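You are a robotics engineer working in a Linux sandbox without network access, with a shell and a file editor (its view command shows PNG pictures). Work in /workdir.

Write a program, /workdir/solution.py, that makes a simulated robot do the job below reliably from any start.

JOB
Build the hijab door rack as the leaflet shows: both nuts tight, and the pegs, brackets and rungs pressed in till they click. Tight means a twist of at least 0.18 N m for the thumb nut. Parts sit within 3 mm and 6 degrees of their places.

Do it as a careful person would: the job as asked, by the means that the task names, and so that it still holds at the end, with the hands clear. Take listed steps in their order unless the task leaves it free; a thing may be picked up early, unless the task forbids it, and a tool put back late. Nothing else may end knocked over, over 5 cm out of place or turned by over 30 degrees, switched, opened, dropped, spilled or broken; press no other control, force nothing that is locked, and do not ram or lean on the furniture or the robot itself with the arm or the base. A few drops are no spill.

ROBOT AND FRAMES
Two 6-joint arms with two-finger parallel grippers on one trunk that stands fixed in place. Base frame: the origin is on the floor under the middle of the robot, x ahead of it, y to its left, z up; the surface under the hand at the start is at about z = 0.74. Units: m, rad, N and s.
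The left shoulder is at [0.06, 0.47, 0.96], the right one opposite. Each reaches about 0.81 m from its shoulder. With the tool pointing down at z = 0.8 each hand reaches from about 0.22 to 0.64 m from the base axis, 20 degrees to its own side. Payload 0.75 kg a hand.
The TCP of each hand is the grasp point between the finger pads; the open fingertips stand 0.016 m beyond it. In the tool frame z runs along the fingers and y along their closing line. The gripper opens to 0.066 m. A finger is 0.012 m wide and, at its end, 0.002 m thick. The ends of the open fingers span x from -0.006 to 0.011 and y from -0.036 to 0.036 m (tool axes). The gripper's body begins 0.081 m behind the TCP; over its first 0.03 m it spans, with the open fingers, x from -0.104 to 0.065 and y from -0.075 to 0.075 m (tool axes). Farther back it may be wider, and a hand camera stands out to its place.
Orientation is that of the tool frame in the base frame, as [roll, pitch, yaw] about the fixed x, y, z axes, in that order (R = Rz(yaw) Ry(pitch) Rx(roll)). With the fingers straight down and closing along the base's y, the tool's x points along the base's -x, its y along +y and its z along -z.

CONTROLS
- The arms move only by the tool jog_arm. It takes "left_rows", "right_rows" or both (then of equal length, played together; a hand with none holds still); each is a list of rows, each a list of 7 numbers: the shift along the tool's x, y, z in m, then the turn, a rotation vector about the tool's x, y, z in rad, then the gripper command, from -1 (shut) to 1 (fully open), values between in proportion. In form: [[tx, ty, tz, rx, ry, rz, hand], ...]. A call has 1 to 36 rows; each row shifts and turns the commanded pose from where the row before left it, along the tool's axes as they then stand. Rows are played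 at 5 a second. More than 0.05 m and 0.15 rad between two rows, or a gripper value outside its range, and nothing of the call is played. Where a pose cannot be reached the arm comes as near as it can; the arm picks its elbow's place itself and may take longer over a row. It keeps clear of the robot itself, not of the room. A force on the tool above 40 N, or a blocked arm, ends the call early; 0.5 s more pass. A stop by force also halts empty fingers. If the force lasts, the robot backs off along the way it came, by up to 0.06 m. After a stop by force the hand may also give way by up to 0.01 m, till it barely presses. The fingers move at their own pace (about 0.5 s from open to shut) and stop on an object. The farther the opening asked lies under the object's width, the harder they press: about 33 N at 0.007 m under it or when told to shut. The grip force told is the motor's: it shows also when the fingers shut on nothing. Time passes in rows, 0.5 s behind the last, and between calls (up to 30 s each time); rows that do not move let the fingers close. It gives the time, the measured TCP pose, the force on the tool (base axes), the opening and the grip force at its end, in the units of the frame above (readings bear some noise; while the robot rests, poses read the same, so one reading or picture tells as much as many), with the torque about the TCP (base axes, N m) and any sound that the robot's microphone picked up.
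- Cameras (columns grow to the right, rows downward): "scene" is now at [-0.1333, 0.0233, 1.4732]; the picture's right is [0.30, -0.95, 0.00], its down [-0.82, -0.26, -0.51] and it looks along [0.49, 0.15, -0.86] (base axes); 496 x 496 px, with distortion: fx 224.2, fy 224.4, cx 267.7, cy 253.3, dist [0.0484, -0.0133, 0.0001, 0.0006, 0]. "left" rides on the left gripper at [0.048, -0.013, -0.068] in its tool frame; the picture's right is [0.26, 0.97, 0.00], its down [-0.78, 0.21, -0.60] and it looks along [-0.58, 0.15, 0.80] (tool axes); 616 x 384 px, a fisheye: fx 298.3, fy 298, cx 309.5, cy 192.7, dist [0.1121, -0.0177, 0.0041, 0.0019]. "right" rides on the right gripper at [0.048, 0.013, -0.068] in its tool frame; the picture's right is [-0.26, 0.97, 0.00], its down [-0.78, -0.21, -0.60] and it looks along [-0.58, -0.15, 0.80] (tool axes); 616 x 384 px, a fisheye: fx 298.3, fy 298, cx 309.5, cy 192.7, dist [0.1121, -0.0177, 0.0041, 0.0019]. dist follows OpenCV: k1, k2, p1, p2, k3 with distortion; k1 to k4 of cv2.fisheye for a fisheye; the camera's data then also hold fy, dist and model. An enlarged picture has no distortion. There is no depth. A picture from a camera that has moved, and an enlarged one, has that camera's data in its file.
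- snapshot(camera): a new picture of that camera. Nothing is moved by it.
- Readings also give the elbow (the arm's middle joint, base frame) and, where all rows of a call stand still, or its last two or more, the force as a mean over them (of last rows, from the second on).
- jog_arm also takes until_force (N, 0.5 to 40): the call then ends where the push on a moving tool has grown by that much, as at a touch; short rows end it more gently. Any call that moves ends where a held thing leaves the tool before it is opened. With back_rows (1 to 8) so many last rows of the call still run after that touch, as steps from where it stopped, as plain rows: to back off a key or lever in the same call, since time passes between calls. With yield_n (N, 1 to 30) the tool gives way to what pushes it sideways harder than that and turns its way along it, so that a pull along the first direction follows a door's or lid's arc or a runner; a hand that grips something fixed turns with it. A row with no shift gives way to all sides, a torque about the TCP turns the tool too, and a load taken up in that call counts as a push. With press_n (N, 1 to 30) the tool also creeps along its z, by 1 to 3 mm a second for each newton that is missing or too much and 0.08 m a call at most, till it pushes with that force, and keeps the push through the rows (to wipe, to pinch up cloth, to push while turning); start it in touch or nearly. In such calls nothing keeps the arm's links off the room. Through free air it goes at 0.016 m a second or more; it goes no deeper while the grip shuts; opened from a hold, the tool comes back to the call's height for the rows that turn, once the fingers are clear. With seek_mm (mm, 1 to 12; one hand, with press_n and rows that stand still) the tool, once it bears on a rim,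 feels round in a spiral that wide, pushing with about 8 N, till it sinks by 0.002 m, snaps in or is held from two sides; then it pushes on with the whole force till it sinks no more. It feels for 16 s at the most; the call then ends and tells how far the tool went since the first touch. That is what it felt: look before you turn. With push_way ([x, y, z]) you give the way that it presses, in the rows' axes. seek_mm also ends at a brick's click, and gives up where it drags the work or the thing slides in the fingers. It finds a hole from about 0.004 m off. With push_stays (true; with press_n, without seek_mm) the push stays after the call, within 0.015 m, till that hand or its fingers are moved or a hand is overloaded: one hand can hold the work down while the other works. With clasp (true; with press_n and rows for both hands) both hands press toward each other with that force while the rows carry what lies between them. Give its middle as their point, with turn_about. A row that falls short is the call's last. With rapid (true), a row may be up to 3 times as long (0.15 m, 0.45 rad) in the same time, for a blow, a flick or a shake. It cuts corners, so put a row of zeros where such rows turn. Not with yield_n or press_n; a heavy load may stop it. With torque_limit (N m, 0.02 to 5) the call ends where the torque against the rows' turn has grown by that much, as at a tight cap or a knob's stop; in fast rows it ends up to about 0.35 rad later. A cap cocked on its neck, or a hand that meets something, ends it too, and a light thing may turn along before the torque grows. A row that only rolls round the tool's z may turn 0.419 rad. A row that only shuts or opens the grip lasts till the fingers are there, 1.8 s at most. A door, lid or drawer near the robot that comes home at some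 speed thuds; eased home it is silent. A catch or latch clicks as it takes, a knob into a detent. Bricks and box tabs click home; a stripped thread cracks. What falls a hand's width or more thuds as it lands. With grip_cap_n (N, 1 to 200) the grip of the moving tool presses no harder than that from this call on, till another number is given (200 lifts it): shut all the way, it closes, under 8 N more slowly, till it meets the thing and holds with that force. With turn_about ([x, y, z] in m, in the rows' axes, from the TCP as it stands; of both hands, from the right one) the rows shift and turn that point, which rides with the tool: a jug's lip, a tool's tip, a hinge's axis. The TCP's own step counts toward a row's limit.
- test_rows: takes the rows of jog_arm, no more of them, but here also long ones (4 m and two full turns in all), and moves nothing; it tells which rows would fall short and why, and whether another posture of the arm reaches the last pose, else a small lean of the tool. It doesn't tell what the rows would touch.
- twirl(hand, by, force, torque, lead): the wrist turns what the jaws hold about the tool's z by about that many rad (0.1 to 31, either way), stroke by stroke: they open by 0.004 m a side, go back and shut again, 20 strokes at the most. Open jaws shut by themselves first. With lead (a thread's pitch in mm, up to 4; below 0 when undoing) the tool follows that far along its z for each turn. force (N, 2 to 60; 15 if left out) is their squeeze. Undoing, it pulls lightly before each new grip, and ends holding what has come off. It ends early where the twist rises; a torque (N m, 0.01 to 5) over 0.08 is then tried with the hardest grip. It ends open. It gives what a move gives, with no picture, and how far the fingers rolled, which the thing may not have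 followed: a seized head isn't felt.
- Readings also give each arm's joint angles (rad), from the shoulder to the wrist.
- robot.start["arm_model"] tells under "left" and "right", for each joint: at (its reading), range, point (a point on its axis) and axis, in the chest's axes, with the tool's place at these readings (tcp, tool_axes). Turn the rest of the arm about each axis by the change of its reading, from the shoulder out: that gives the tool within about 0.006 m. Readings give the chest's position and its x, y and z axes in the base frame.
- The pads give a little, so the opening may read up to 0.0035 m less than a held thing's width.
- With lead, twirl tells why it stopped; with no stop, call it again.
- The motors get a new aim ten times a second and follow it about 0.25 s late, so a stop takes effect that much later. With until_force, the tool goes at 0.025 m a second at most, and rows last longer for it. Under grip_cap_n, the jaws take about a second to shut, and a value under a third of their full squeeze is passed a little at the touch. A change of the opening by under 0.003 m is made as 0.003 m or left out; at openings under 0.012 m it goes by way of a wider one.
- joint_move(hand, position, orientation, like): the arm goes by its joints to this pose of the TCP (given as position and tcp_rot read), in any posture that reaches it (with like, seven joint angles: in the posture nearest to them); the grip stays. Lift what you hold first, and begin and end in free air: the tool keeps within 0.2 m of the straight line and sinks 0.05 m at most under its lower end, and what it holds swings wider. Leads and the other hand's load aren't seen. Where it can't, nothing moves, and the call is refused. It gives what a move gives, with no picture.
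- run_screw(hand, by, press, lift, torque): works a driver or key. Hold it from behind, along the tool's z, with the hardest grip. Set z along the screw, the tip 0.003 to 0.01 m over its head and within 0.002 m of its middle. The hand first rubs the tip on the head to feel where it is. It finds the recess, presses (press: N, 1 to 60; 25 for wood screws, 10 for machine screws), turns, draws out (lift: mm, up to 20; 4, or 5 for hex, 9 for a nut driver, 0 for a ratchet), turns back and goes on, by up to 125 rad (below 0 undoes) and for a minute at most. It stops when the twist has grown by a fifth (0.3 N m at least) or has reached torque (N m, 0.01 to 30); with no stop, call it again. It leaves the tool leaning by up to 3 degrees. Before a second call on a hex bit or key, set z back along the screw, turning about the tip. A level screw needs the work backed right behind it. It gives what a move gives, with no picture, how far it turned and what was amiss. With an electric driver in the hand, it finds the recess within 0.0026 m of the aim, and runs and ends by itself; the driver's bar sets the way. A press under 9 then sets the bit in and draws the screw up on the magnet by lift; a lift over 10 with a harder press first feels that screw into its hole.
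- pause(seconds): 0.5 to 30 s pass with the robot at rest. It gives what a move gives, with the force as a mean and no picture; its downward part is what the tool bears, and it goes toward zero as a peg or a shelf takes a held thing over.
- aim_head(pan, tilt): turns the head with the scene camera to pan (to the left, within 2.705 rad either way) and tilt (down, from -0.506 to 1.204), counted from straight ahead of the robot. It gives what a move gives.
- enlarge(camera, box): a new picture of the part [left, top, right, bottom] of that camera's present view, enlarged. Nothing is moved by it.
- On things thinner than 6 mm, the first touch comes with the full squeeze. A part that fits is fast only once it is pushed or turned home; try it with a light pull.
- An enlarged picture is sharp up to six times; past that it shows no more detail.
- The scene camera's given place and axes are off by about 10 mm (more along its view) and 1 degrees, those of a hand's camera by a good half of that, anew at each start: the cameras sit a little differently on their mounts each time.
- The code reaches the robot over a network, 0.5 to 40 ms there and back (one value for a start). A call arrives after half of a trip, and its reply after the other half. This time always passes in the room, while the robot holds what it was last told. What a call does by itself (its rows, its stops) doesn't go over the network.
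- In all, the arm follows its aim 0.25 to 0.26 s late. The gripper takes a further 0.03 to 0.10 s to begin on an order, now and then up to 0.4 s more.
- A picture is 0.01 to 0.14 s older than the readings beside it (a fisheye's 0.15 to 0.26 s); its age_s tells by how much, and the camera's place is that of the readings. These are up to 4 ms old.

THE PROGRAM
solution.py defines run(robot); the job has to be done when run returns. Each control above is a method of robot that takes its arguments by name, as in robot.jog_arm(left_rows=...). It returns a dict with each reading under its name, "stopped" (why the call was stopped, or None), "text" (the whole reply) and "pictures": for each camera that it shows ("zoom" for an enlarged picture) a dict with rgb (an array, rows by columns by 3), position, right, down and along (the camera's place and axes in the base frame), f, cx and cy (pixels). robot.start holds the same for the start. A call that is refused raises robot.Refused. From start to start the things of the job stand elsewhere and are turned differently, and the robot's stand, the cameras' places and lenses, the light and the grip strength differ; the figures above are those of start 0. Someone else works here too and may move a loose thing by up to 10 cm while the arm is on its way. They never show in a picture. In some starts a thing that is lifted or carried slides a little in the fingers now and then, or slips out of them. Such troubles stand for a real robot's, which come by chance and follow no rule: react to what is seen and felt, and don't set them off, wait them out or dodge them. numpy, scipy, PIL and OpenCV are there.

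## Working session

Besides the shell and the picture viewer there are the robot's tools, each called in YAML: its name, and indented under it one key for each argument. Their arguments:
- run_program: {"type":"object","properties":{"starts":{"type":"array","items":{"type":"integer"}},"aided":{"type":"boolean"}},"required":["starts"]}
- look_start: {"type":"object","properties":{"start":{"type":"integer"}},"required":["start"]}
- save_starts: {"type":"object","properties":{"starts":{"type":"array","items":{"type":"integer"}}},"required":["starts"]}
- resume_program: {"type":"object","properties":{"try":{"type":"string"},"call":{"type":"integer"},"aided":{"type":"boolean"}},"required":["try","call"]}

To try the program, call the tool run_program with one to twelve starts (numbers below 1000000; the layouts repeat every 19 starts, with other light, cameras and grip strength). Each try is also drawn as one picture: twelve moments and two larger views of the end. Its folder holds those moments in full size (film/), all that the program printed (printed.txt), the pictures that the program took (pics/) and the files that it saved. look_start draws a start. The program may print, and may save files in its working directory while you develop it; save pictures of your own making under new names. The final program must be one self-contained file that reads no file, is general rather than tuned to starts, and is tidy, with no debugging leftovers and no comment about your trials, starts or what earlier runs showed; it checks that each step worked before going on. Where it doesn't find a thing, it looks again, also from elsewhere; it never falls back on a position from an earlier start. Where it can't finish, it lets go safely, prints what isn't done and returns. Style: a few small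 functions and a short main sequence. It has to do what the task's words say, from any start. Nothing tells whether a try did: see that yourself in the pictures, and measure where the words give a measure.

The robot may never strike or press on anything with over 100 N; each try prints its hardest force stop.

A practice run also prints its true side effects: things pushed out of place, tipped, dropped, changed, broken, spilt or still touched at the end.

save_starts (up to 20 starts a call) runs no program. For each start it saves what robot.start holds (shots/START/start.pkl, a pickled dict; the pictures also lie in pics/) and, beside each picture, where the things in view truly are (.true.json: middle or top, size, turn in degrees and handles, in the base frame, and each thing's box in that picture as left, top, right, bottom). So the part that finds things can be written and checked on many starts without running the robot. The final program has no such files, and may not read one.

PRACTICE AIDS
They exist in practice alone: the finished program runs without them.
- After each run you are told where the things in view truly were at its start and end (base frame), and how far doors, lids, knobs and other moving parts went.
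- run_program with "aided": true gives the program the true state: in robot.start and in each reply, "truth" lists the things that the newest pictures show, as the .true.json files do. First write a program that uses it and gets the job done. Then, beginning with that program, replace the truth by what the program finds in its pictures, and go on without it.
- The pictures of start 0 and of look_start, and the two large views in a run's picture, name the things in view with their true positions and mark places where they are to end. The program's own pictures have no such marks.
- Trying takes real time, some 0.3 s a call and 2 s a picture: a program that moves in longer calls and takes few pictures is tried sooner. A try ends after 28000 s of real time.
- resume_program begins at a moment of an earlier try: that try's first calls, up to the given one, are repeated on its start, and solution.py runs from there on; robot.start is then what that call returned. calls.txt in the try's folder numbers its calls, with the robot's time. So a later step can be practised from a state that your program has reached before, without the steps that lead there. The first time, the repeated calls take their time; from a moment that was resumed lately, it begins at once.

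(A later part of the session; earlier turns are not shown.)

```bash
cd /workdir; cat runs/034_start15/notes.txt | cut -c1-250 | grep -v '^  ' ; cat runs/034_start15/calls.txt | cut -c1-300; grep -h TROUBLE runs/034_start18/notes.txt | cut -c1-300; grep -E 'TROUBLE|TRY|DONE|>>' runs/034_start0/notes.txt | cut -c1-170 | sed 's/  */ /g' | tail -120
```

```text
[0]   locate 0.78 608 [ 3.41  1.98 -3.17 -0.48  0.03  0.4 ]
[1]   >> joint_move stopped (left hand): the arm was blocked (hand on something outside); the commanded pose is now the measured one ['stops so far: 1', 'stopped (left hand): the arm was blocked (hand on something outside); the commanded pose is now 
[1] Traceback (most recent call last):
<run_path>.Trouble: stopped (left hand): the arm was blocked (hand on something outside); the commanded pose is now the measured one

1 2.2 s joint_move
[51] TROUBLE the right arm cannot reach there ['    ~~~~~~~~~~^^^^^^^^^^^^^^^^^^^^^^^^^^^^^^^^^^^^^^^^^^^^^^^^^^^^^^^^^^^^^^^^^^^^^^^^^^^^^^^^^^^^^^^^^^^^^^^^^^^^', '                         ~~~~~~~~~~~~^^^', '<run_path>.Trouble: the right arm cannot reach there']
[66] TROUBLE the right arm cannot reach there ['    ~~~~~~~~~~^^^^^^^^^^^^^^^^^^^^^^^^^^^^^^^^^^^^^^^^^^^^^^^^^^^^^^^^^^^^^^^^^^^^^^^^^^^^^^^^^^^^^^^^^^^^^^^^^^^^', '                         ~~~~~~~~~~~~^^^', '<run_path>.Trouble: the right arm cannot reach there']
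[81] TROUBLE the right arm cannot reach there ['    ~~~~~~~~~~^^^^^^^^^^^^^^^^^^^^^^^^^^^^^^^^^^^^^^^^^^^^^^^^^^^^^^^^^^^^^^^^^^^^^^^^^^^^^^^^^^^^^^^^^^^^^^^^^^^^', '                         ~~~~~~~~~~~~^^^', '<run_path>.Trouble: the right arm cannot reach there']
[96] TROUBLE the right arm cannot reach there ['    ~~~~~~~~~~^^^^^^^^^^^^^^^^^^^^^^^^^^^^^^^^^^^^^^^^^^^^^^^^^^^^^^^^^^^^^^^^^^^^^^^^^^^^^^^^^^^^^^^^^^^^^^^^^^^^', '                         ~~~~~~~~~~~~^^^', '<run_path>.Trouble: the right arm cannot reach there']
[111] TROUBLE the right arm cannot reach there ['    ~~~~~~~~~~^^^^^^^^^^^^^^^^^^^^^^^^^^^^^^^^^^^^^^^^^^^^^^^^^^^^^^^^^^^^^^^^^^^^^^^^^^^^^^^^^^^^^^^^^^^^^^^^^^^^', '                         ~~~~~~~~~~~~^^^', '<run_path>.Trouble: the right arm cannot reach there']
[126] TROUBLE the right arm cannot reach there ['    ~~~~~~~~~~^^^^^^^^^^^^^^^^^^^^^^^^^^^^^^^^^^^^^^^^^^^^^^^^^^^^^^^^^^^^^^^^^^^^^^^^^^^^^^^^^^^^^^^^^^^^^^^^^^^^', '                         ~~~~~~~~~~~~^^^', '<run_path>.Trouble: the right arm cannot reach there']
[1306] >> jog_arm None ['stops so far: 2, the hardest at 40 N']
[1307] >> jog_arm None ['stops so far: 2, the hardest at 40 N']
[1308] >> jog_arm None ['stops so far: 2, the hardest at 40 N']
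[1309] >> jog_arm None ['stops so far: 2, the hardest at 40 N']
[1310] >> jog_arm None ['stops so far: 2, the hardest at 40 N']
[1311] >> jog_arm None ['stops so far: 2, the hardest at 40 N']
[1312] >> jog_arm None ['stops so far: 2, the hardest at 40 N']
[1313] >> jog_arm None ['stops so far: 2, the hardest at 40 N']
[1314] >> jog_arm None ['stops so far: 2, the hardest at 40 N']
[1315] >> jog_arm None ['stops so far: 2, the hardest at 40 N']
[1316] >> jog_arm None ['stops so far: 2, the hardest at 40 N']
[1317] >> jog_arm None ['stops so far: 2, the hardest at 40 N']
[1318] >> jog_arm None ['stops so far: 2, the hardest at 40 N']
[1319] >> jog_arm None ['stops so far: 2, the hardest at 40 N']
[1320] >> jog_arm None ['stops so far: 2, the hardest at 40 N']
[1321] >> jog_arm None ['stops so far: 2, the hardest at 40 N']
[1322] >> jog_arm None ['stops so far: 2, the hardest at 40 N']
[1323] >> jog_arm None ['stops so far: 2, the hardest at 40 N']
[1324] >> jog_arm None ['stops so far: 2, the hardest at 40 N']
[1324] TROUBLE the rung is not in the fingers [' ~~~~~^^^^^^^^^^^^^^^^^^^', ' ~~~~^^^^^^^^^^^^^^^^^^^^^', '<run_path>.Trouble: the rung is not in the fingers']
[1325] >> pause None ['stops so far: 2, the hardest at 40 N']
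[1326] >> jog_arm None ['stops so far: 2, the hardest at 40 N']
[1327] >> jog_arm None ['stops so far: 2, the hardest at 40 N']
[1328] >> joint_move None ['stops so far: 2, the hardest at 40 N']
[1329] >> joint_move None ['stops so far: 2, the hardest at 40 N']
[1330] >> pause None ['stops so far: 2, the hardest at 40 N']
[1331] >> jog_arm None ['stops so far: 2, the hardest at 40 N']
[1332] >> jog_arm None ['stops so far: 2, the hardest at 40 N']
[1333] >> joint_move None ['stops so far: 2, the hardest at 40 N']
[1334] >> joint_move None ['stops so far: 2, the hardest at 40 N']
[1335] >> aim_head None ['stops so far: 2, the hardest at 40 N']
[1340] >> aim_head None ['stops so far: 2, the hardest at 40 N']
[1345] >> jog_arm None ['stops so far: 2, the hardest at 40 N']
[1346] >> jog_arm None ['stops so far: 2, the hardest at 40 N']
[1347] >> pause None ['stops so far: 2, the hardest at 40 N']
[1349] >> jog_arm None ['stops so far: 2, the hardest at 40 N']
[1350] >> jog_arm None ['stops so far: 2, the hardest at 40 N']
[1351] >> jog_arm None ['stops so far: 2, the hardest at 40 N']
[1352] >> jog_arm None ['stops so far: 2, the hardest at 40 N']
[1353] >> jog_arm None ['stops so far: 2, the hardest at 40 N']
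[1354] >> jog_arm None ['stops so far: 2, the hardest at 40 N']
[1355] >> jog_arm None ['stops so far: 2, the hardest at 40 N']
[1356] >> jog_arm None ['stops so far: 2, the hardest at 40 N']
[1357] >> jog_arm None ['stops so far: 2, the hardest at 40 N']
[1358] >> jog_arm None ['stops so far: 2, the hardest at 40 N']
[1359] >> jog_arm None ['stops so far: 2, the hardest at 40 N']
[1360] >> jog_arm None ['stops so far: 2, the hardest at 40 N']
[1361] >> jog_arm None ['stops so far: 2, the hardest at 40 N']
[1362] >> jog_arm None ['stops so far: 2, the hardest at 40 N']
[1363] >> jog_arm None ['stops so far: 2, the hardest at 40 N']
[1364] >> jog_arm None ['stops so far: 2, the hardest at 40 N']
[1365] >> jog_arm None ['stops so far: 2, the hardest at 40 N']
[1366] >> jog_arm None ['stops so far: 2, the hardest at 40 N']
[1367] >> jog_arm None ['stops so far: 2, the hardest at 40 N']
[1368] >> jog_arm None ['stops so far: 2, the hardest at 40 N']
[1369] >> jog_arm None ['stops so far: 2, the hardest at 40 N']
[1370] >> jog_arm None ['stops so far: 2, the hardest at 40 N']
[1371] >> jog_arm None ['stops so far: 2, the hardest at 40 N']
[1372] >> jog_arm None ['stops so far: 2, the hardest at 40 N']
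[1373] >> jog_arm None ['stops so far: 2, the hardest at 40 N']
[1374] >> jog_arm None ['stops so far: 2, the hardest at 40 N']
[1375] >> jog_arm None ['stops so far: 2, the hardest at 40 N']
[1376] >> jog_arm None ['stops so far: 2, the hardest at 40 N']
[1377] >> jog_arm None ['stops so far: 2, the hardest at 40 N']
[1378] >> jog_arm None ['stops so far: 2, the hardest at 40 N']
[1379] >> jog_arm None ['stops so far: 2, the hardest at 40 N']
[1380] >> jog_arm None ['stops so far: 2, the hardest at 40 N']
[1381] >> jog_arm None ['stops so far: 2, the hardest at 40 N']
[1382] >> jog_arm None ['stops so far: 2, the hardest at 40 N']
[1383] >> jog_arm None ['stops so far: 2, the hardest at 40 N']
[1384] >> jog_arm None ['stops so far: 2, the hardest at 40 N']
[1385] >> jog_arm None ['stops so far: 2, the hardest at 40 N']
[1386] >> jog_arm None ['stops so far: 2, the hardest at 40 N']
[1387] >> jog_arm None ['stops so far: 2, the hardest at 40 N']
[1388] >> jog_arm None ['stops so far: 2, the hardest at 40 N']
[1389] >> jog_arm None ['stops so far: 2, the hardest at 40 N']
[1390] >> jog_arm None ['stops so far: 2, the hardest at 40 N']
[1391] >> jog_arm None ['stops so far: 2, the hardest at 40 N']
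[1392] >> jog_arm stopped in row 6 (left hand): the held thing left the tool; the commanded pose is now the measured one ['stops so far: 2, the hardest at 40 N', 'stopp
[1392] TROUBLE stopped in row 6 (left hand): the held thing left the tool; the commanded pose is now the measured one [' ~~~~~~~~~~~^^^^^^^', ' ~~~~~~~~~~^^', '<run
[1393] >> pause None ['stops so far: 2, the hardest at 40 N']
[1394] >> jog_arm None ['stops so far: 2, the hardest at 40 N']
[1395] >> joint_move None ['stops so far: 2, the hardest at 40 N']
[1396] >> joint_move None ['stops so far: 2, the hardest at 40 N']
[1397] >> pause None ['stops so far: 2, the hardest at 40 N']
[1398] >> jog_arm None ['stops so far: 2, the hardest at 40 N']
[1399] >> jog_arm None ['stops so far: 2, the hardest at 40 N']
[1400] >> joint_move None ['stops so far: 2, the hardest at 40 N']
[1401] >> joint_move None ['stops so far: 2, the hardest at 40 N']
[1402] >> aim_head None ['stops so far: 2, the hardest at 40 N']
[1407] >> aim_head None ['stops so far: 2, the hardest at 40 N']
[1412] >> jog_arm None ['stops so far: 2, the hardest at 40 N']
[1413] >> jog_arm None ['stops so far: 2, the hardest at 40 N']
[1414] >> pause None ['stops so far: 2, the hardest at 40 N']
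[1416] >> jog_arm None ['stops so far: 2, the hardest at 40 N']
[1417] >> pause None ['stops so far: 2, the hardest at 40 N']
[1419] >> jog_arm None ['stops so far: 2, the hardest at 40 N']
[1420] >> jog_arm None ['stops so far: 2, the hardest at 40 N']
[1421] >> jog_arm None ['stops so far: 2, the hardest at 40 N']
[1422] >> jog_arm None ['stops so far: 2, the hardest at 40 N']
[1423] >> jog_arm None ['stops so far: 2, the hardest at 40 N']
[1424] >> jog_arm None ['stops so far: 2, the hardest at 40 N']
[1425] >> jog_arm None ['stops so far: 2, the hardest at 40 N']
[1426] >> jog_arm None ['stops so far: 2, the hardest at 40 N']
[1427] >> jog_arm None ['stops so far: 2, the hardest at 40 N']
[1428] >> jog_arm None ['stops so far: 2, the hardest at 40 N']
[1429] >> jog_arm None ['stops so far: 2, the hardest at 40 N']
[1430] >> jog_arm None ['stops so far: 2, the hardest at 40 N']
[1431] >> jog_arm None ['stops so far: 2, the hardest at 40 N']
[1432] >> jog_arm None ['stops so far: 2, the hardest at 40 N']
[1433] >> jog_arm None ['stops so far: 2, the hardest at 40 N']
[1434] >> jog_arm None ['stops so far: 2, the hardest at 40 N']
[1435] >> jog_arm None ['stops so far: 2, the hardest at 40 N']
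[1436] >> jog_arm None ['stops so far: 2, the hardest at 40 N']
[1437] >> jog_arm None ['stops so far: 2, the hardest at 40 N']
[1438] >> jog_arm None ['stops so far: 2, the hardest at 40 N']
[1439] >> jog_arm None ['stops so far: 2, the hardest at 40 N']
[1440] >> jog_arm None ['stops so far: 2, the hardest at 40 N']
[1441] >> jog_arm stopped in row 4 (left hand): the held thing left the tool; the commanded pose is now the measured one ['stops so far: 2, the hardest at 40 N', 'stopp
[1441] TROUBLE stopped in row 4 (left hand): the held thing left the tool; the commanded pose is now the measured one [' ~~~~~~~~~~~^^^^^^^', ' ~~~~~~~~~~^^', '<run
```

View /workdir/runs/034_start0/film.png

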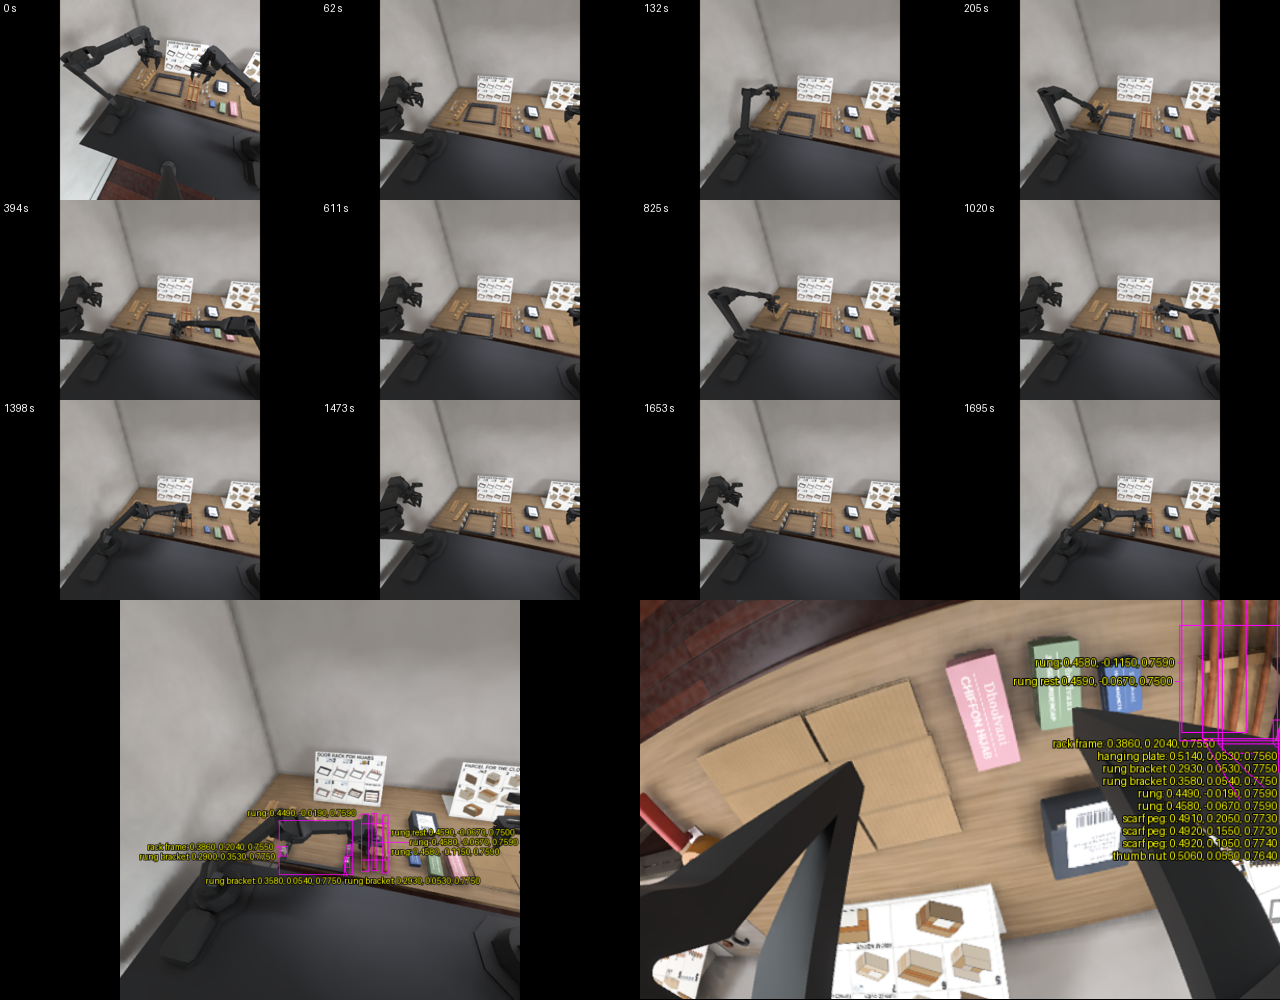

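```bash
cd /workdir; wc -l src/*.py dev/*.py; ls runs | tail
```

```text
   315 src/a_core.py
   141 src/b_parts.py
   272 src/c_arm.py
   142 src/d_find.py
    41 src/e_plan.py
   537 src/f_job.py
    23 dev/base0.py
    13 dev/c1.py
    37 dev/c2.py
    35 dev/c3.py
    16 dev/c4.py
   294 dev/core.py
    45 dev/e1.py
    13 dev/e10.py
    24 dev/e11.py
    27 dev/e12.py
    46 dev/e13.py
    34 dev/e14.py
    28 dev/e2.py
    16 dev/e3.py
    36 dev/e4.py
    14 dev/e5.py
    22 dev/e6.py
    11 dev/e7.py
    40 dev/e8.py
    26 dev/e9.py
   197 dev/ecommon.py
    12 dev/f1.py
    17 dev/f2.py
    20 dev/f3.py
    29 dev/f4.py
    21 dev/g1.py
    23 dev/g2.py
    29 dev/g3.py
    47 dev/g4.py
    26 dev/g5.py
    33 dev/g6.py
    59 dev/g7.py
    99 dev/geo.py
   101 dev/harness.py
    23 dev/k1.py
    20 dev/k2.py
    21 dev/k3.py
    15 dev/lib.py
    23 dev/logw.py
     2 dev/mkstate.py
    50 dev/mock.py
    14 dev/mont.py
    14 dev/plot.py
     3 dev/resume.py
     1 dev/state.py
    29 dev/t1.py
    19 dev/util.py
  3195 total
030_start0
031_start0
031_start6
032_start0
032_start6
033_start0
033_start6
034_start0
034_start15
034_start18
```

```bash
cd /workdir; cat src/f_job.py
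```

```text
# ---------------------------------------------------------------- the bench: what lies where

PARK = {'left': shift(0.25, 0.62, 1.05) @ DOWN, 'right': shift(0.3, -0.42, 1.05) @ DOWN}
LOOKS = {'left': [(-100, 0, 200, 0, 0), (-40, 60, 130, -50, 0), (-100, 30, 130, 40, 0), (-80, -40, 130, 0, -15),
                  (0, 120, 110, -30, 10), (20, 60, 150, 10, -20)],
         'right': [(-40, -90, 210, 65, -25), (-70, -160, 140, 20, -10), (0, -120, 130, 90, -25),
                   (-60, -40, 140, 60, -35), (20, -180, 180, 110, -20), (-70, -170, 120, 90, 0)]}
HANDLES = [(grip, OPEN) for grip in holds([(-25, 110, 2), (-75, 110, 2)], (0,), (10, 25), 18, 4)]
Part = namedtuple('Part', 'kind pose')


class Bench:
    """The arms, the frame with what is fitted to it, the loose parts and the one that is held."""

    def __init__(self, robot):
        self.robot, self.left, self.right = robot, Arm(robot, 'left'), Arm(robot, 'right')
        self.arm, self.frame, self.fitted, self.loose, self.load = None, None, [], [], None
        self.vacated, self.snaps = [], 0

    def built(self):
        return [Part(kind, self.frame @ seat) for kind, seat in self.fitted]

    def solids(self):
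        return FRAME.at(self.frame).solids + [kind.hull.at(T) for kind, T in self.built() + self.loose]

    def dots(self, but=None):
        """Points all over what stands in the way, but for the part at this pose."""
        parts = [apply(T, kind.dots) for kind, T in self.built() + self.loose
                 if but is None or np.linalg.norm(kind.middle(T) - kind.middle(but)) > MM]
        return np.concatenate([self.clutter, *parts] + [apply(self.frame, FRAME_DOTS)] * (but is not self.frame))

    def use(self, arm):
        """One arm works at a time; the other waits out of the way and out of the head's view."""
        if self.arm not in (None, arm):
            glide(self, self.arm, PARK[self.arm.hand])
        self.arm = arm
        return arm


class Load:
    """A part in the fingers."""

    def __init__(self, choice, kind, origin):
        self.arm, self.kind, self.origin, self.opening = choice.arm, kind, origin, choice.opening
        self.hold = inv(self.arm.tool) @ origin
        self.hold[1, 3] -= kind.middle(self.hold)[1]

    @property
    def pose(self):
        return self.arm.tool @ self.hold

    @property
    def lead(self):
        return apply(self.hold, self.kind.lead)

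    def is_held(self):
        return abs(self.arm.gap - self.opening + SLACK) < 5 * MM

    def see(self, view):
        """See how it now sits in the fingers."""
        T, match = locate(view, self.kind.shape, self.pose, self.arm.tool @ shift(*TIP * 0.75), (2.5, 0.7, 2.5, 1.5, 4, 3))
        show('held', view, [(self.kind.shape, T)])  # DEV
        if match < 0.45 or not self.is_held():
            raise Trouble(f'the {self.kind.name} does not sit in the fingers as it did')
        self.hold = inv(self.arm.tool) @ T
        view.blinds += [(solid.at(T), MM) for solid in self.kind.shape.solids]


def survey(bench):
    """With both arms out of the way, take pictures of the table and find the frame in them."""
    bench.use(None)
    scene = View(bench.robot.aim_head(pan=0.2, tilt=0.75)['pictures'].get('scene')
                 or bench.robot.snapshot(camera='scene')['pictures']['scene'])
    views = [zoom(bench.robot, scene, *tile) for tile in TILES]
    keep('survey', dict(zooms=[view.picture for view in views], truth=bench.robot.truth))  # DEV
    if bench.frame is None:
        T, eye = find_frame(views, (0.03, 0.03, 0.03)), scene.told[:3, 3]
        tilt = pose(eye, np.cross(T[:3, 2], (0, 0, 1))) @ pose(-eye)
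        bench.levelling = up(tilt, TABLE - (tilt @ T)[2, 3])
    for view in views:
        view.camera = bench.levelling @ view.told
    bench.frame = level(find_frame(views, (5e-4, 2e-3, 2e-3)))
    add_tints(views)
    return views


def take_stock(bench):
    """Find all the parts as they are laid out, the table's edge and what else stands about."""
    views, bench.loose = survey(bench), []
    for kind, count in ((NUT, 2), (RUNG, 3), (STRIP, 1), (BRACKET, 6), (PLATE, 2)):
        bench.loose += [Part(kind, T) for T in find_parts(views, kind, kind.rests[:1], count, bench.solids())]
    strips = [T for kind, T in bench.loose if kind is STRIP]
    if not strips:
        raise Trouble('the pegs are not to be seen')
    bench.loose = [part for part in bench.loose if part.kind is not STRIP] + [Part(PEG, strips[0] @ T) for T in SOCKETS]
    bench.edge, bench.clutter = find_edge(views[0]), np.zeros((0, 3))
    bench.clutter = find_clutter(views, bench.dots())
    for view in views:  # DEV
        show(f'stock{views.index(view)}', view, [(kind.shape, T) for kind, T in bench.loose] + [(FRAME, bench.frame)])  # DEV


def find_missing(bench, kind):
    """Look for those parts of this kind that are not where they were, however they may lie now."""
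    missing = sum(other is kind for other, _ in STEPS) - sum(other is kind for other, _ in bench.fitted + bench.loose)
    if missing > 0:
        views = survey(bench)
        bench.loose += [Part(kind, T) for T in find_parts(views, kind, kind.rests, missing, bench.solids())]
        for view in views:  # DEV
            show(f'stock{views.index(view)}', view, [(kind.shape, T) for kind, T in bench.loose] + [(FRAME, bench.frame)])  # DEV


def see_frame(bench, view):
    """The frame's pose as the hand in use now has to reckon with it."""
    view.blinds += [(solid.at(T), MM) for kind, T in bench.built() for solid in kind.shape.solids]
    pivot = shift(*bench.arm.tool[:2, 3], TABLE)
    for spread, tries in (((3, 3, 2, 0.3, 0.3, 0.6), 1), ((10, 10, 2, 0.3, 0.3, 3), 8)):
        T, match = locate(view, FRAME, bench.frame, pivot, spread, tries=tries)
        if match > 0.45:
            show('frame', view, [(FRAME, T)])  # DEV
            bench.frame = level(T)
            return T
    show('noframe', view, [(FRAME, T)])  # DEV
    raise Trouble('the frame is not where it was')


# ---------------------------------------------------------------- moving about

def is_safe(bench, T, dots):
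    """Whether the hand in use, and what it holds, pass well clear of everything at T."""
    low = [apply(T, TIP)[None]] + ([apply(T @ bench.load.hold, bench.load.kind.dots)] if bench.load else [])
    low = np.concatenate(low)
    return (low[:, 2].min() > TABLE + 0.029 and dots.query(low)[0].min() > 10 * MM
            and is_clear(up(T, -8 * MM), round(max(bench.arm.opening, bench.arm.gap), 3), dots.data))


def glide(bench, arm, T):
    """Go up, across and down to T, no higher than what stands in between asks."""
    dots = cKDTree(bench.dots())
    for height in np.arange(TABLE + 0.04, 1.06, 0.01):
        first, last = (up(S, max(0, height - S[2, 3])) for S in (arm.goal, T))
        if all(is_safe(bench, arm.place(q), dots) for q in [arm.posture(first), *arm.route(arm.posture(first), last, 0.015)]):
            return arm.line(first, last, T)
    raise Trouble('there is no clear way')


def calibrate(bench, arm):
    """Learn where the arm truly is, by looking at the frame from several postures."""
    bench.use(arm)
    arm.sights, before = [], bench.frame
    for x, y, z, yaw, tilt in LOOKS[arm.hand]:
        arm.travel(shift(*before[:3, 3]) @ shift(x * MM, y * MM, z * MM) @ spin(yaw * DEG) @ pitch(tilt * DEG) @ DOWN)
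        view = arm.look()
        spread = np.repeat((4, 1.2) if arm.sights else (14, 3), 3)
        T, match = locate(view, FRAME, before, view.camera, spread, count=6000)
        show('sight', view, [(FRAME, T)])  # DEV
        if match > 0.6:
            arm.learn(before @ inv(T) @ view.camera)
    arm.travel(arm.tool)
    survey(bench)
    if len(arm.sights) < 5 or np.linalg.norm(apply(inv(before) @ bench.frame, FRAME_DOTS) - FRAME_DOTS, axis=1).max() > 2 * MM:
        raise Trouble(f'the {arm.hand} hand did not get a steady view of the frame')


def move_frame(bench, x, y):
    """Slide the frame by its top bar till it lies square with its middle here."""
    goal = shift(x, y, TABLE) @ spin(-np.pi / 2)
    for _ in range(3):
        if np.linalg.norm(apply(inv(goal) @ bench.frame, FRAME_DOTS) - FRAME_DOTS, axis=1).max() < 12 * MM:
            return
        arm = bench.use(bench.left)
        handle, arm.opening = must(choose(arm, HANDLES, [bench.frame[None], goal[None]], bench.dots(bench.frame)), 'frame').grip, OPEN
        glide(bench, arm, up(bench.frame @ handle, 0.035))
        arm.land(see_frame(bench, arm.look()) @ handle, TIP, 2 * MM)
        arm.grip(0)
        if abs(arm.gap - 0.05) > 5 * MM:
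            raise Trouble('the frame is not in the fingers')
        arm.line(goal @ handle, pace=0.012)
        arm.grip(OPEN)
        bench.frame = goal
        arm.line(up(arm.goal, 0.05))
        survey(bench)
        note('frame moved', mm(inv(goal) @ bench.frame))  # DEV
    raise Trouble('the frame does not slide')


def draw_frame(bench):
    """Bring the frame so near that the left hand can stand upright over both studs."""
    x, y = bench.left.base[:2, :] @ np.r_[bench.left.points[1], 1]
    middle = min(T[1, 3] for kind, T in bench.loose if kind is PEG) - 0.21
    ahead = np.sqrt(0.578 ** 2 - (y - middle + STUDS[1][0] * MM) ** 2) - STUDS[1][1] * MM
    move_frame(bench, x + np.clip(ahead, 0.265, 0.33), middle)


def return_frame(bench):
    """Put the frame wholly on the table, so that it bears the pressing."""
    rungs = [apply(T, kind.dots)[:, 1].max() for kind, T in bench.loose if kind is RUNG]
    middle = min(bench.frame[1, 3], max(rungs, default=1) + 0.2)
    move_frame(bench, max(bench.edge + 0.138, bench.frame[0, 3], 0.36 + bench.left.errors[0]), middle)


# ---------------------------------------------------------------- handling a part

def take(bench, kind, choice):
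    """Pick up the part at the choice's first pose."""
    arm, T, grip = bench.use(choice.arm), choice.poses[0], choice.grip
    part = min((part for part in bench.loose if part.kind is kind), key=lambda part: np.linalg.norm(kind.middle(part.pose) - kind.middle(T)))
    arm.opening = choice.opening
    for tries in range(3):
        glide(bench, arm, up(T @ grip @ shift(z=-0.025), 0.015))
        view, before = arm.look(), T
        T, match = locate(view, kind.shape, T, shift(*kind.middle(T)), (4, 4, 1.5, 0.5, 0.5, 1 if kind is RUNG else 6))
        show('loose', view, [(kind.shape, T)])  # DEV
        if match < 0.45 or np.linalg.norm(kind.middle(T) - kind.middle(before)) < 6 * MM:
            break
    bench.loose = [other for other in bench.loose if other is not part]
    if match < 0.45:
        raise Trouble(f'the {kind.name} is not where it was')
    arm.land(T @ grip, TIP, 1.5 * MM)
    arm.grip(0)
    bench.load = Load(choice, kind, T)
    note('gripped', arm.gap / MM, (choice.opening - SLACK) / MM, mm(inv(T @ grip) @ arm.tool))  # DEV
    if not bench.load.is_held():
        raise Trouble(f'the {kind.name} is not in the fingers')
    arm.line(up(arm.goal, 0.025), pace=0.008)
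    if kind is BRACKET:
        bench.vacated.append(T[:3, 3])


def let_go(bench):
    arm, opening = bench.load.arm, bench.load.opening
    bench.load = None
    arm.grip(opening)
    arm.line(up(arm.goal, 0.035))


def put_down(bench, T):
    """Set the held part down at T."""
    load, arm = bench.load, bench.load.arm
    glide(bench, arm, up(T @ inv(load.hold), 0.032))
    load.see(arm.look())
    arm.land(T @ inv(load.hold), load.lead, 2 * MM)
    arm.bear([(0, 0, -2)] * 2 + [(0, 0, 0)], load.lead)
    note('put down', mm(inv(T) @ load.pose))  # DEV
    bench.loose.append(Part(load.kind, pose([*load.pose[:2, 3], T[2, 3]], T[:3, :3])))
    let_go(bench)


def spots(bench, kind, rest, places):
    """The poses at which the part would lie free at one of these places."""
    taken = cKDTree(bench.dots()[:, :2])
    poses = (shift(*(place - kind.middle(T))[:2]) @ T for place in places for T in turned([rest], 15))
    return np.array([T for T in poses if apply(T, kind.dots)[:, 0].min() > bench.edge + 0.01
                     and taken.query(apply(T, kind.hull.corners)[:, :2])[0].min() > 0.02])


def carries(bench, kind, parts, goals, least):
    """For each arm and each of these loose parts, the easiest way to bring it to one of the goals."""
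    choices = (choose(arm, kind.grips, [T @ kind.turns, goals], bench.dots(T), least)
               for arm in (bench.left, bench.right) for T in parts if len(goals))
    return sorted(filter(None, choices), key=lambda choice: choice.strain + (choice.arm is bench.right))


def plan_fetch(bench, kind, seats):
    """The next move with a part of this kind, and whether that is to its seat; else it is to a handier place."""
    parts = [T for other, T in bench.loose if other is kind]
    direct = carries(bench, kind, parts, seats, 40)
    if direct and (direct[0].strain < 5 or kind is RUNG):
        return direct[0], True
    rests = [rest for rest in kind.rests if apply(rest, kind.dots)[:, 2].min() < TABLE + MM]
    for places in (apply(bench.frame, grid((0.1, 0.07, 0.04, 0), (-0.085, -0.05, -0.015))), bench.vacated):
        moves = [move for rest in rests for move in carries(bench, kind, parts, spots(bench, kind, rest, places), 40)]
        for move in sorted(moves, key=lambda move: (-round(move.poses[0][0, 3], 2), move.strain)):
            if places is bench.vacated or carries(bench, kind, move.poses[1:], seats, 8):
                return move, False
        if direct:
            return direct[0], True
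    raise Trouble(f'no {kind.name} is within reach')


def fetch(bench, kind, seat):
    """Take a loose part so that it can go onto the seat, laying it ready first if need be."""
    for _ in range(4):
        find_missing(bench, kind)
        choice, ready = plan_fetch(bench, kind, bench.frame @ seat @ kind.turns)
        note('FETCH' if ready else 'STAGE', kind.name, choice.arm.hand, choice.strain, choice.poses[0][:3, 3], choice.poses[1][:3, 3], np.arccos(-choice.grip[2, 2]) / DEG)  # DEV
        take(bench, kind, choice)
        if ready:
            bench.load.seat = inv(bench.frame) @ choice.poses[1]
            return
        put_down(bench, choice.poses[1])
    raise Trouble(f'no hand can take a {kind.name} the right way')


def present(bench):
    """Hold the part beside its seat, where the camera sees both; gives the seat's pose."""
    load, arm, dots = bench.load, bench.load.arm, cKDTree(bench.dots())
    over = up(bench.frame @ load.seat @ inv(load.hold), load.kind.touch + 0.019)
    beside = over @ shift(y=0.025 * np.sign((bench.frame - over)[:3, 3] @ over[:3, 1]))
    ahead = pose(over[:3, 0] * [-0.015, -0.015, 0]) @ beside
    stands = np.array([ahead, beside, over])
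    costs = arm.strain(stands) + (0, 2, 6) + [0 if is_safe(bench, T, dots) else 50 for T in stands]
    glide(bench, arm, stands[np.argmin(costs)])
    view = arm.look()
    load.see(view)
    return see_frame(bench, view) @ load.seat


def feel_in(load, place, aside):
    """Lower the part onto its seat and rub it about lightly, till it sinks; gives its height over the seat."""
    arm, kind = load.arm, load.kind
    arm.land(pose((*aside, kind.touch)) @ place @ inv(load.hold), load.lead, 0.9 * MM, 1.5 * MM)

    def height():
        return apply(inv(place) @ load.pose, kind.lead)[2] - kind.lead[2]
    circle, rubs = np.arange(12) * np.pi / 3, [4, 6.5]
    while height() > kind.loose + MM:
        before = height()
        arm.bear([(0, 0, -4)] * 2, load.lead)
        note('  feel', before / MM, apply(inv(place) @ load.pose, kind.lead) / MM - kind.lead / MM)  # DEV
        if height() > before - 0.7 * MM:
            if not rubs:
                break
            force = rubs.pop(0)
            arm.bear([(2 * np.cos(a), 2 * np.sin(a), -force) for a in circle] + [(0, 0, -force)], load.lead)
    arm.bear([(0, 0, 0)], load.lead)
    return height()


def insert(bench):
    """Put the held part loosely into its seat, and let it go only once it is seen to be in."""
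    load, arm, kind = bench.load, bench.load.arm, bench.load.kind
    for tries in range(10):
        aside = 0.3 * MM * max(tries - 2, 0) ** 0.5 * np.array([np.cos(2.4 * tries), np.sin(2.4 * tries)])
        height = feel_in(load, present(bench), aside)
        note('TRY', kind.name, tries, height / MM)  # DEV
        if height < kind.touch - 1.2 * MM:
            view = arm.look()
            load.see(view)
            lead = apply(inv(see_frame(bench, view) @ load.seat) @ load.pose, kind.lead) - kind.lead
            note('  in?', lead / MM)  # DEV
            if lead[2] < kind.touch - 2 * MM and np.linalg.norm(lead[:2]) < 3 * MM:
                bench.fitted.append(Part(kind, load.seat))
                return let_go(bench)
        arm.line(up(arm.goal, kind.touch - height + 0.012), pace=0.008)
    raise Trouble(f'the {kind.name} does not go in')


def inspect(bench):
    """Look at the part that was put in last; gives its seat's pose and its own."""
    (kind, seat), view = bench.fitted[-1], bench.arm.look()
    blinds = list(view.blinds)
    place = see_frame(bench, view) @ seat
    view.blinds = blinds + [(solid.at(T), MM) for other, T in bench.built()[:-1] for solid in other.shape.solids]
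    T, match = locate(view, kind.shape, up(place, kind.loose / 2), place, (1, 1, 3, 2, 2, 10 if kind is NUT else 2))
    note('lies', kind.name, match, mm(inv(place) @ T))  # DEV
    show('lies', view, [(kind.shape, T)])  # DEV
    if match < 0.45:
        bench.fitted.pop()
        raise Trouble(f'the {kind.name} is not on its seat')
    return place, T


def stand_over(bench, grips):
    """Bring an open hand over the part that was put in last, ready for one of these grips; gives that grip."""
    kind, place = bench.built()[-1]
    stops, dots = [up(place, kind.loose) @ kind.turns], bench.dots(place)
    choice = must(bench.arm and choose(bench.arm, grips, stops, dots, 5) or choose(bench.left, grips, stops, dots), kind.name)
    arm = bench.use(choice.arm)
    arm.opening = 0.042
    glide(bench, arm, up(choice.poses[0] @ choice.grip, 0.032))
    return inv(up(place, kind.loose)) @ choice.poses[0] @ choice.grip


# ---------------------------------------------------------------- making a part fast

def check_plate(bench):
    stand_over(bench, PLATE.grips)
    place, T = inspect(bench)
    if np.linalg.norm(apply(inv(place) @ T, PLATE.dots) - PLATE.dots, axis=1).max() > 2.5 * MM:
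        bench.loose.append(Part(bench.fitted.pop().kind, T))
        raise Trouble('the plate does not lie flat')


def press_home(bench):
    """Press the part in with the shut fingertips till it clicks."""
    kind = bench.fitted[-1].kind
    for _ in range(4):
        thumb, arm = stand_over(bench, kind.thumbs), bench.arm
        place, T = inspect(bench)
        if bench.left.snaps + bench.right.snaps > bench.snaps and (T - place)[2, 3] < 3 * MM:
            return
        arm.opening = 0
        arm.land(pose(apply(T @ thumb, TIP) - apply(place @ thumb, TIP)) @ place @ thumb, TIP, 1.2 * MM, MM)
        arm.press(0.012)
        arm.line(up(arm.goal, 0.03), pace=0.015)
    raise Trouble(f'the {kind.name} does not click in')


def hold_frame(bench):
    """Bear on the frame's side with the right fingertips, so that it does not turn with the nut."""
    grips = [(grip, 0.0) for grip in holds([(150, -76, BAR + 2)], (165, 180), (35, 40), 15.8)]
    choice = must(choose(bench.right, grips, [bench.frame[None]], bench.dots()), 'frame')
    arm = bench.use(bench.right)
    arm.opening = 0
    glide(bench, arm, up(bench.frame @ choice.grip, 0.035))
    T = see_frame(bench, arm.look()) @ choice.grip
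    arm.land(T, TIP, 2 * MM, MM)
    for _ in range(2):
        arm.bear([(0, 0, -9)] * 2, TIP)
    note('holding', apply(inv(T) @ arm.tool, TIP) / MM - TIP / MM, arm.reply['contact_force'])  # DEV
    if np.linalg.norm(apply(inv(T) @ arm.tool, TIP) - TIP) > 7 * MM:
        raise Trouble('the right hand does not bear on the frame')
    bench.arm = None


def turn_nut(arm, height, idle):
    """One stroke with the gripped nut, slower as it nears its seat; whether it has come tight."""
    free = min((height - 0.8 * MM) / MM * 2 * np.pi, arm.plan[5] + STROKE)
    if free > 0.3:
        arm.wind(free)
        idle.append(arm.reply['ft_torque'][2])
    twists = [0, 0]
    while min(twists[-2:]) < TIGHT and twists[-1] < TIGHT + 0.07:
        if arm.plan[5] < 0.05 - STROKE:
            return False
        arm.wind((4 if twists[-1] > 0.1 else 12) * DEG)
        twists.append(arm.reply['ft_torque'][2] - np.median(idle))
    note('twists', np.array(twists), np.array(idle))  # DEV
    return True


STROKE, TIGHT = 2.6, 0.25


def screw_down(bench):
    """Run the nut down stroke by stroke and tighten it, while the other hand holds the frame."""
    hold_frame(bench)
    stand_over(bench, NUT.grips)
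    arm, idle, axis = bench.arm, [0.07], TIP * [0, 0, 1]
    for stroke in range(14):
        arm.wind(arm.plan[5] - STROKE)
        place, T = inspect(bench)
        height = (T - place)[2, 3]
        grips = up(pose(T[:3, 3], (spin(heading(T)))[:3, :3]), max(4 * MM - height, 2.5 * MM) - 5 * MM) @ ROUND @ NUT.grips[0][0]
        grip = max(grips, key=lambda S: S[:3, 0] @ arm.goal[:3, 0])
        if stroke:
            arm.centre(grip, axis)
        else:
            arm.land(grip, axis, MM)
            arm.relax()
        arm.grip(0)
        note('stroke', height / MM, arm.gap / MM, arm.miss(axis) / MM)  # DEV
        if abs(arm.gap - 0.026) > 4 * MM:
            raise Trouble('the nut is not in the fingers')
        tight = turn_nut(arm, height, idle)
        arm.grip(0.042)
        if tight:
            arm.line(up(arm.goal, 0.035))
            place, T = inspect(bench)
            bench.use(None)
            bench.right.bear([(0, 0, 0)], TIP)
            bench.use(bench.right).line(up(bench.right.goal, 0.04))
            if (T - place)[2, 3] < 1.5 * MM:
                return
            break
    raise Trouble('the nut does not run down')


# ---------------------------------------------------------------- the job

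FASTEN = {PLATE: check_plate, NUT: screw_down, PEG: press_home, BRACKET: press_home, RUNG: press_home}


def install(bench, number):
    """Carry out this step of the leaflet, from whatever an earlier try at it has left."""
    kind, seat = STEPS[number]
    if len(bench.fitted) <= number:
        bench.snaps = bench.left.snaps + bench.right.snaps
        if not bench.load:
            fetch(bench, kind, seat)
        insert(bench)
    FASTEN[kind](bench)
    note('DONE', number, kind.name, bench.left.reply['time_s'])  # DEV
    save(bench, number)  # DEV


def recover(bench):
    """After trouble: open the empty hands, lift both, and look where the frame is."""
    if bench.load and not bench.load.is_held():
        bench.load = None
    for arm in (bench.left, bench.right):
        arm.call('pause', seconds=0.5)
        if not (bench.load and bench.load.arm is arm) and arm.gap > 2 * MM:
            arm.grip(min(arm.gap + SLACK, OPEN))
        arm.rise(np.clip(TABLE + 0.12 - arm.tool[2, 3], 0.005, 0.07))
        arm.travel(PARK[arm.hand])
    bench.arm = None
    survey(bench)


def persist(bench, step, *details):
    """Take a step, recovering from trouble and trying again a few times."""
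    for tries in range(6):
        try:
            if tries:
                recover(bench)
            return step(bench, *details)
        except (Trouble, bench.robot.Refused) as trouble:
            note('TROUBLE', trouble, _tb.format_exc().split('\n')[-8:-1:3])  # DEV
            reason = trouble
    raise Trouble(reason)


def run(robot):
    bench = Bench(robot)
    for arm in (bench.left, bench.right):
        arm.find_mount(robot.start['pictures'][arm.hand])
        arm.travel(PARK[arm.hand])
    try:
        persist(bench, take_stock)
        persist(bench, calibrate, bench.left)
        persist(bench, draw_frame)
        persist(bench, calibrate, bench.right)
        save(bench, -1)  # DEV
        build(bench, 0)
    except Trouble as trouble:
        print('not done:', trouble)


def build(bench, first):
    for number in range(first, len(STEPS)):
        if STEPS[number][0] is PEG and STEPS[number - 1][0] is NUT:
            persist(bench, return_frame)
        persist(bench, install, number)
    bench.use(None)
```

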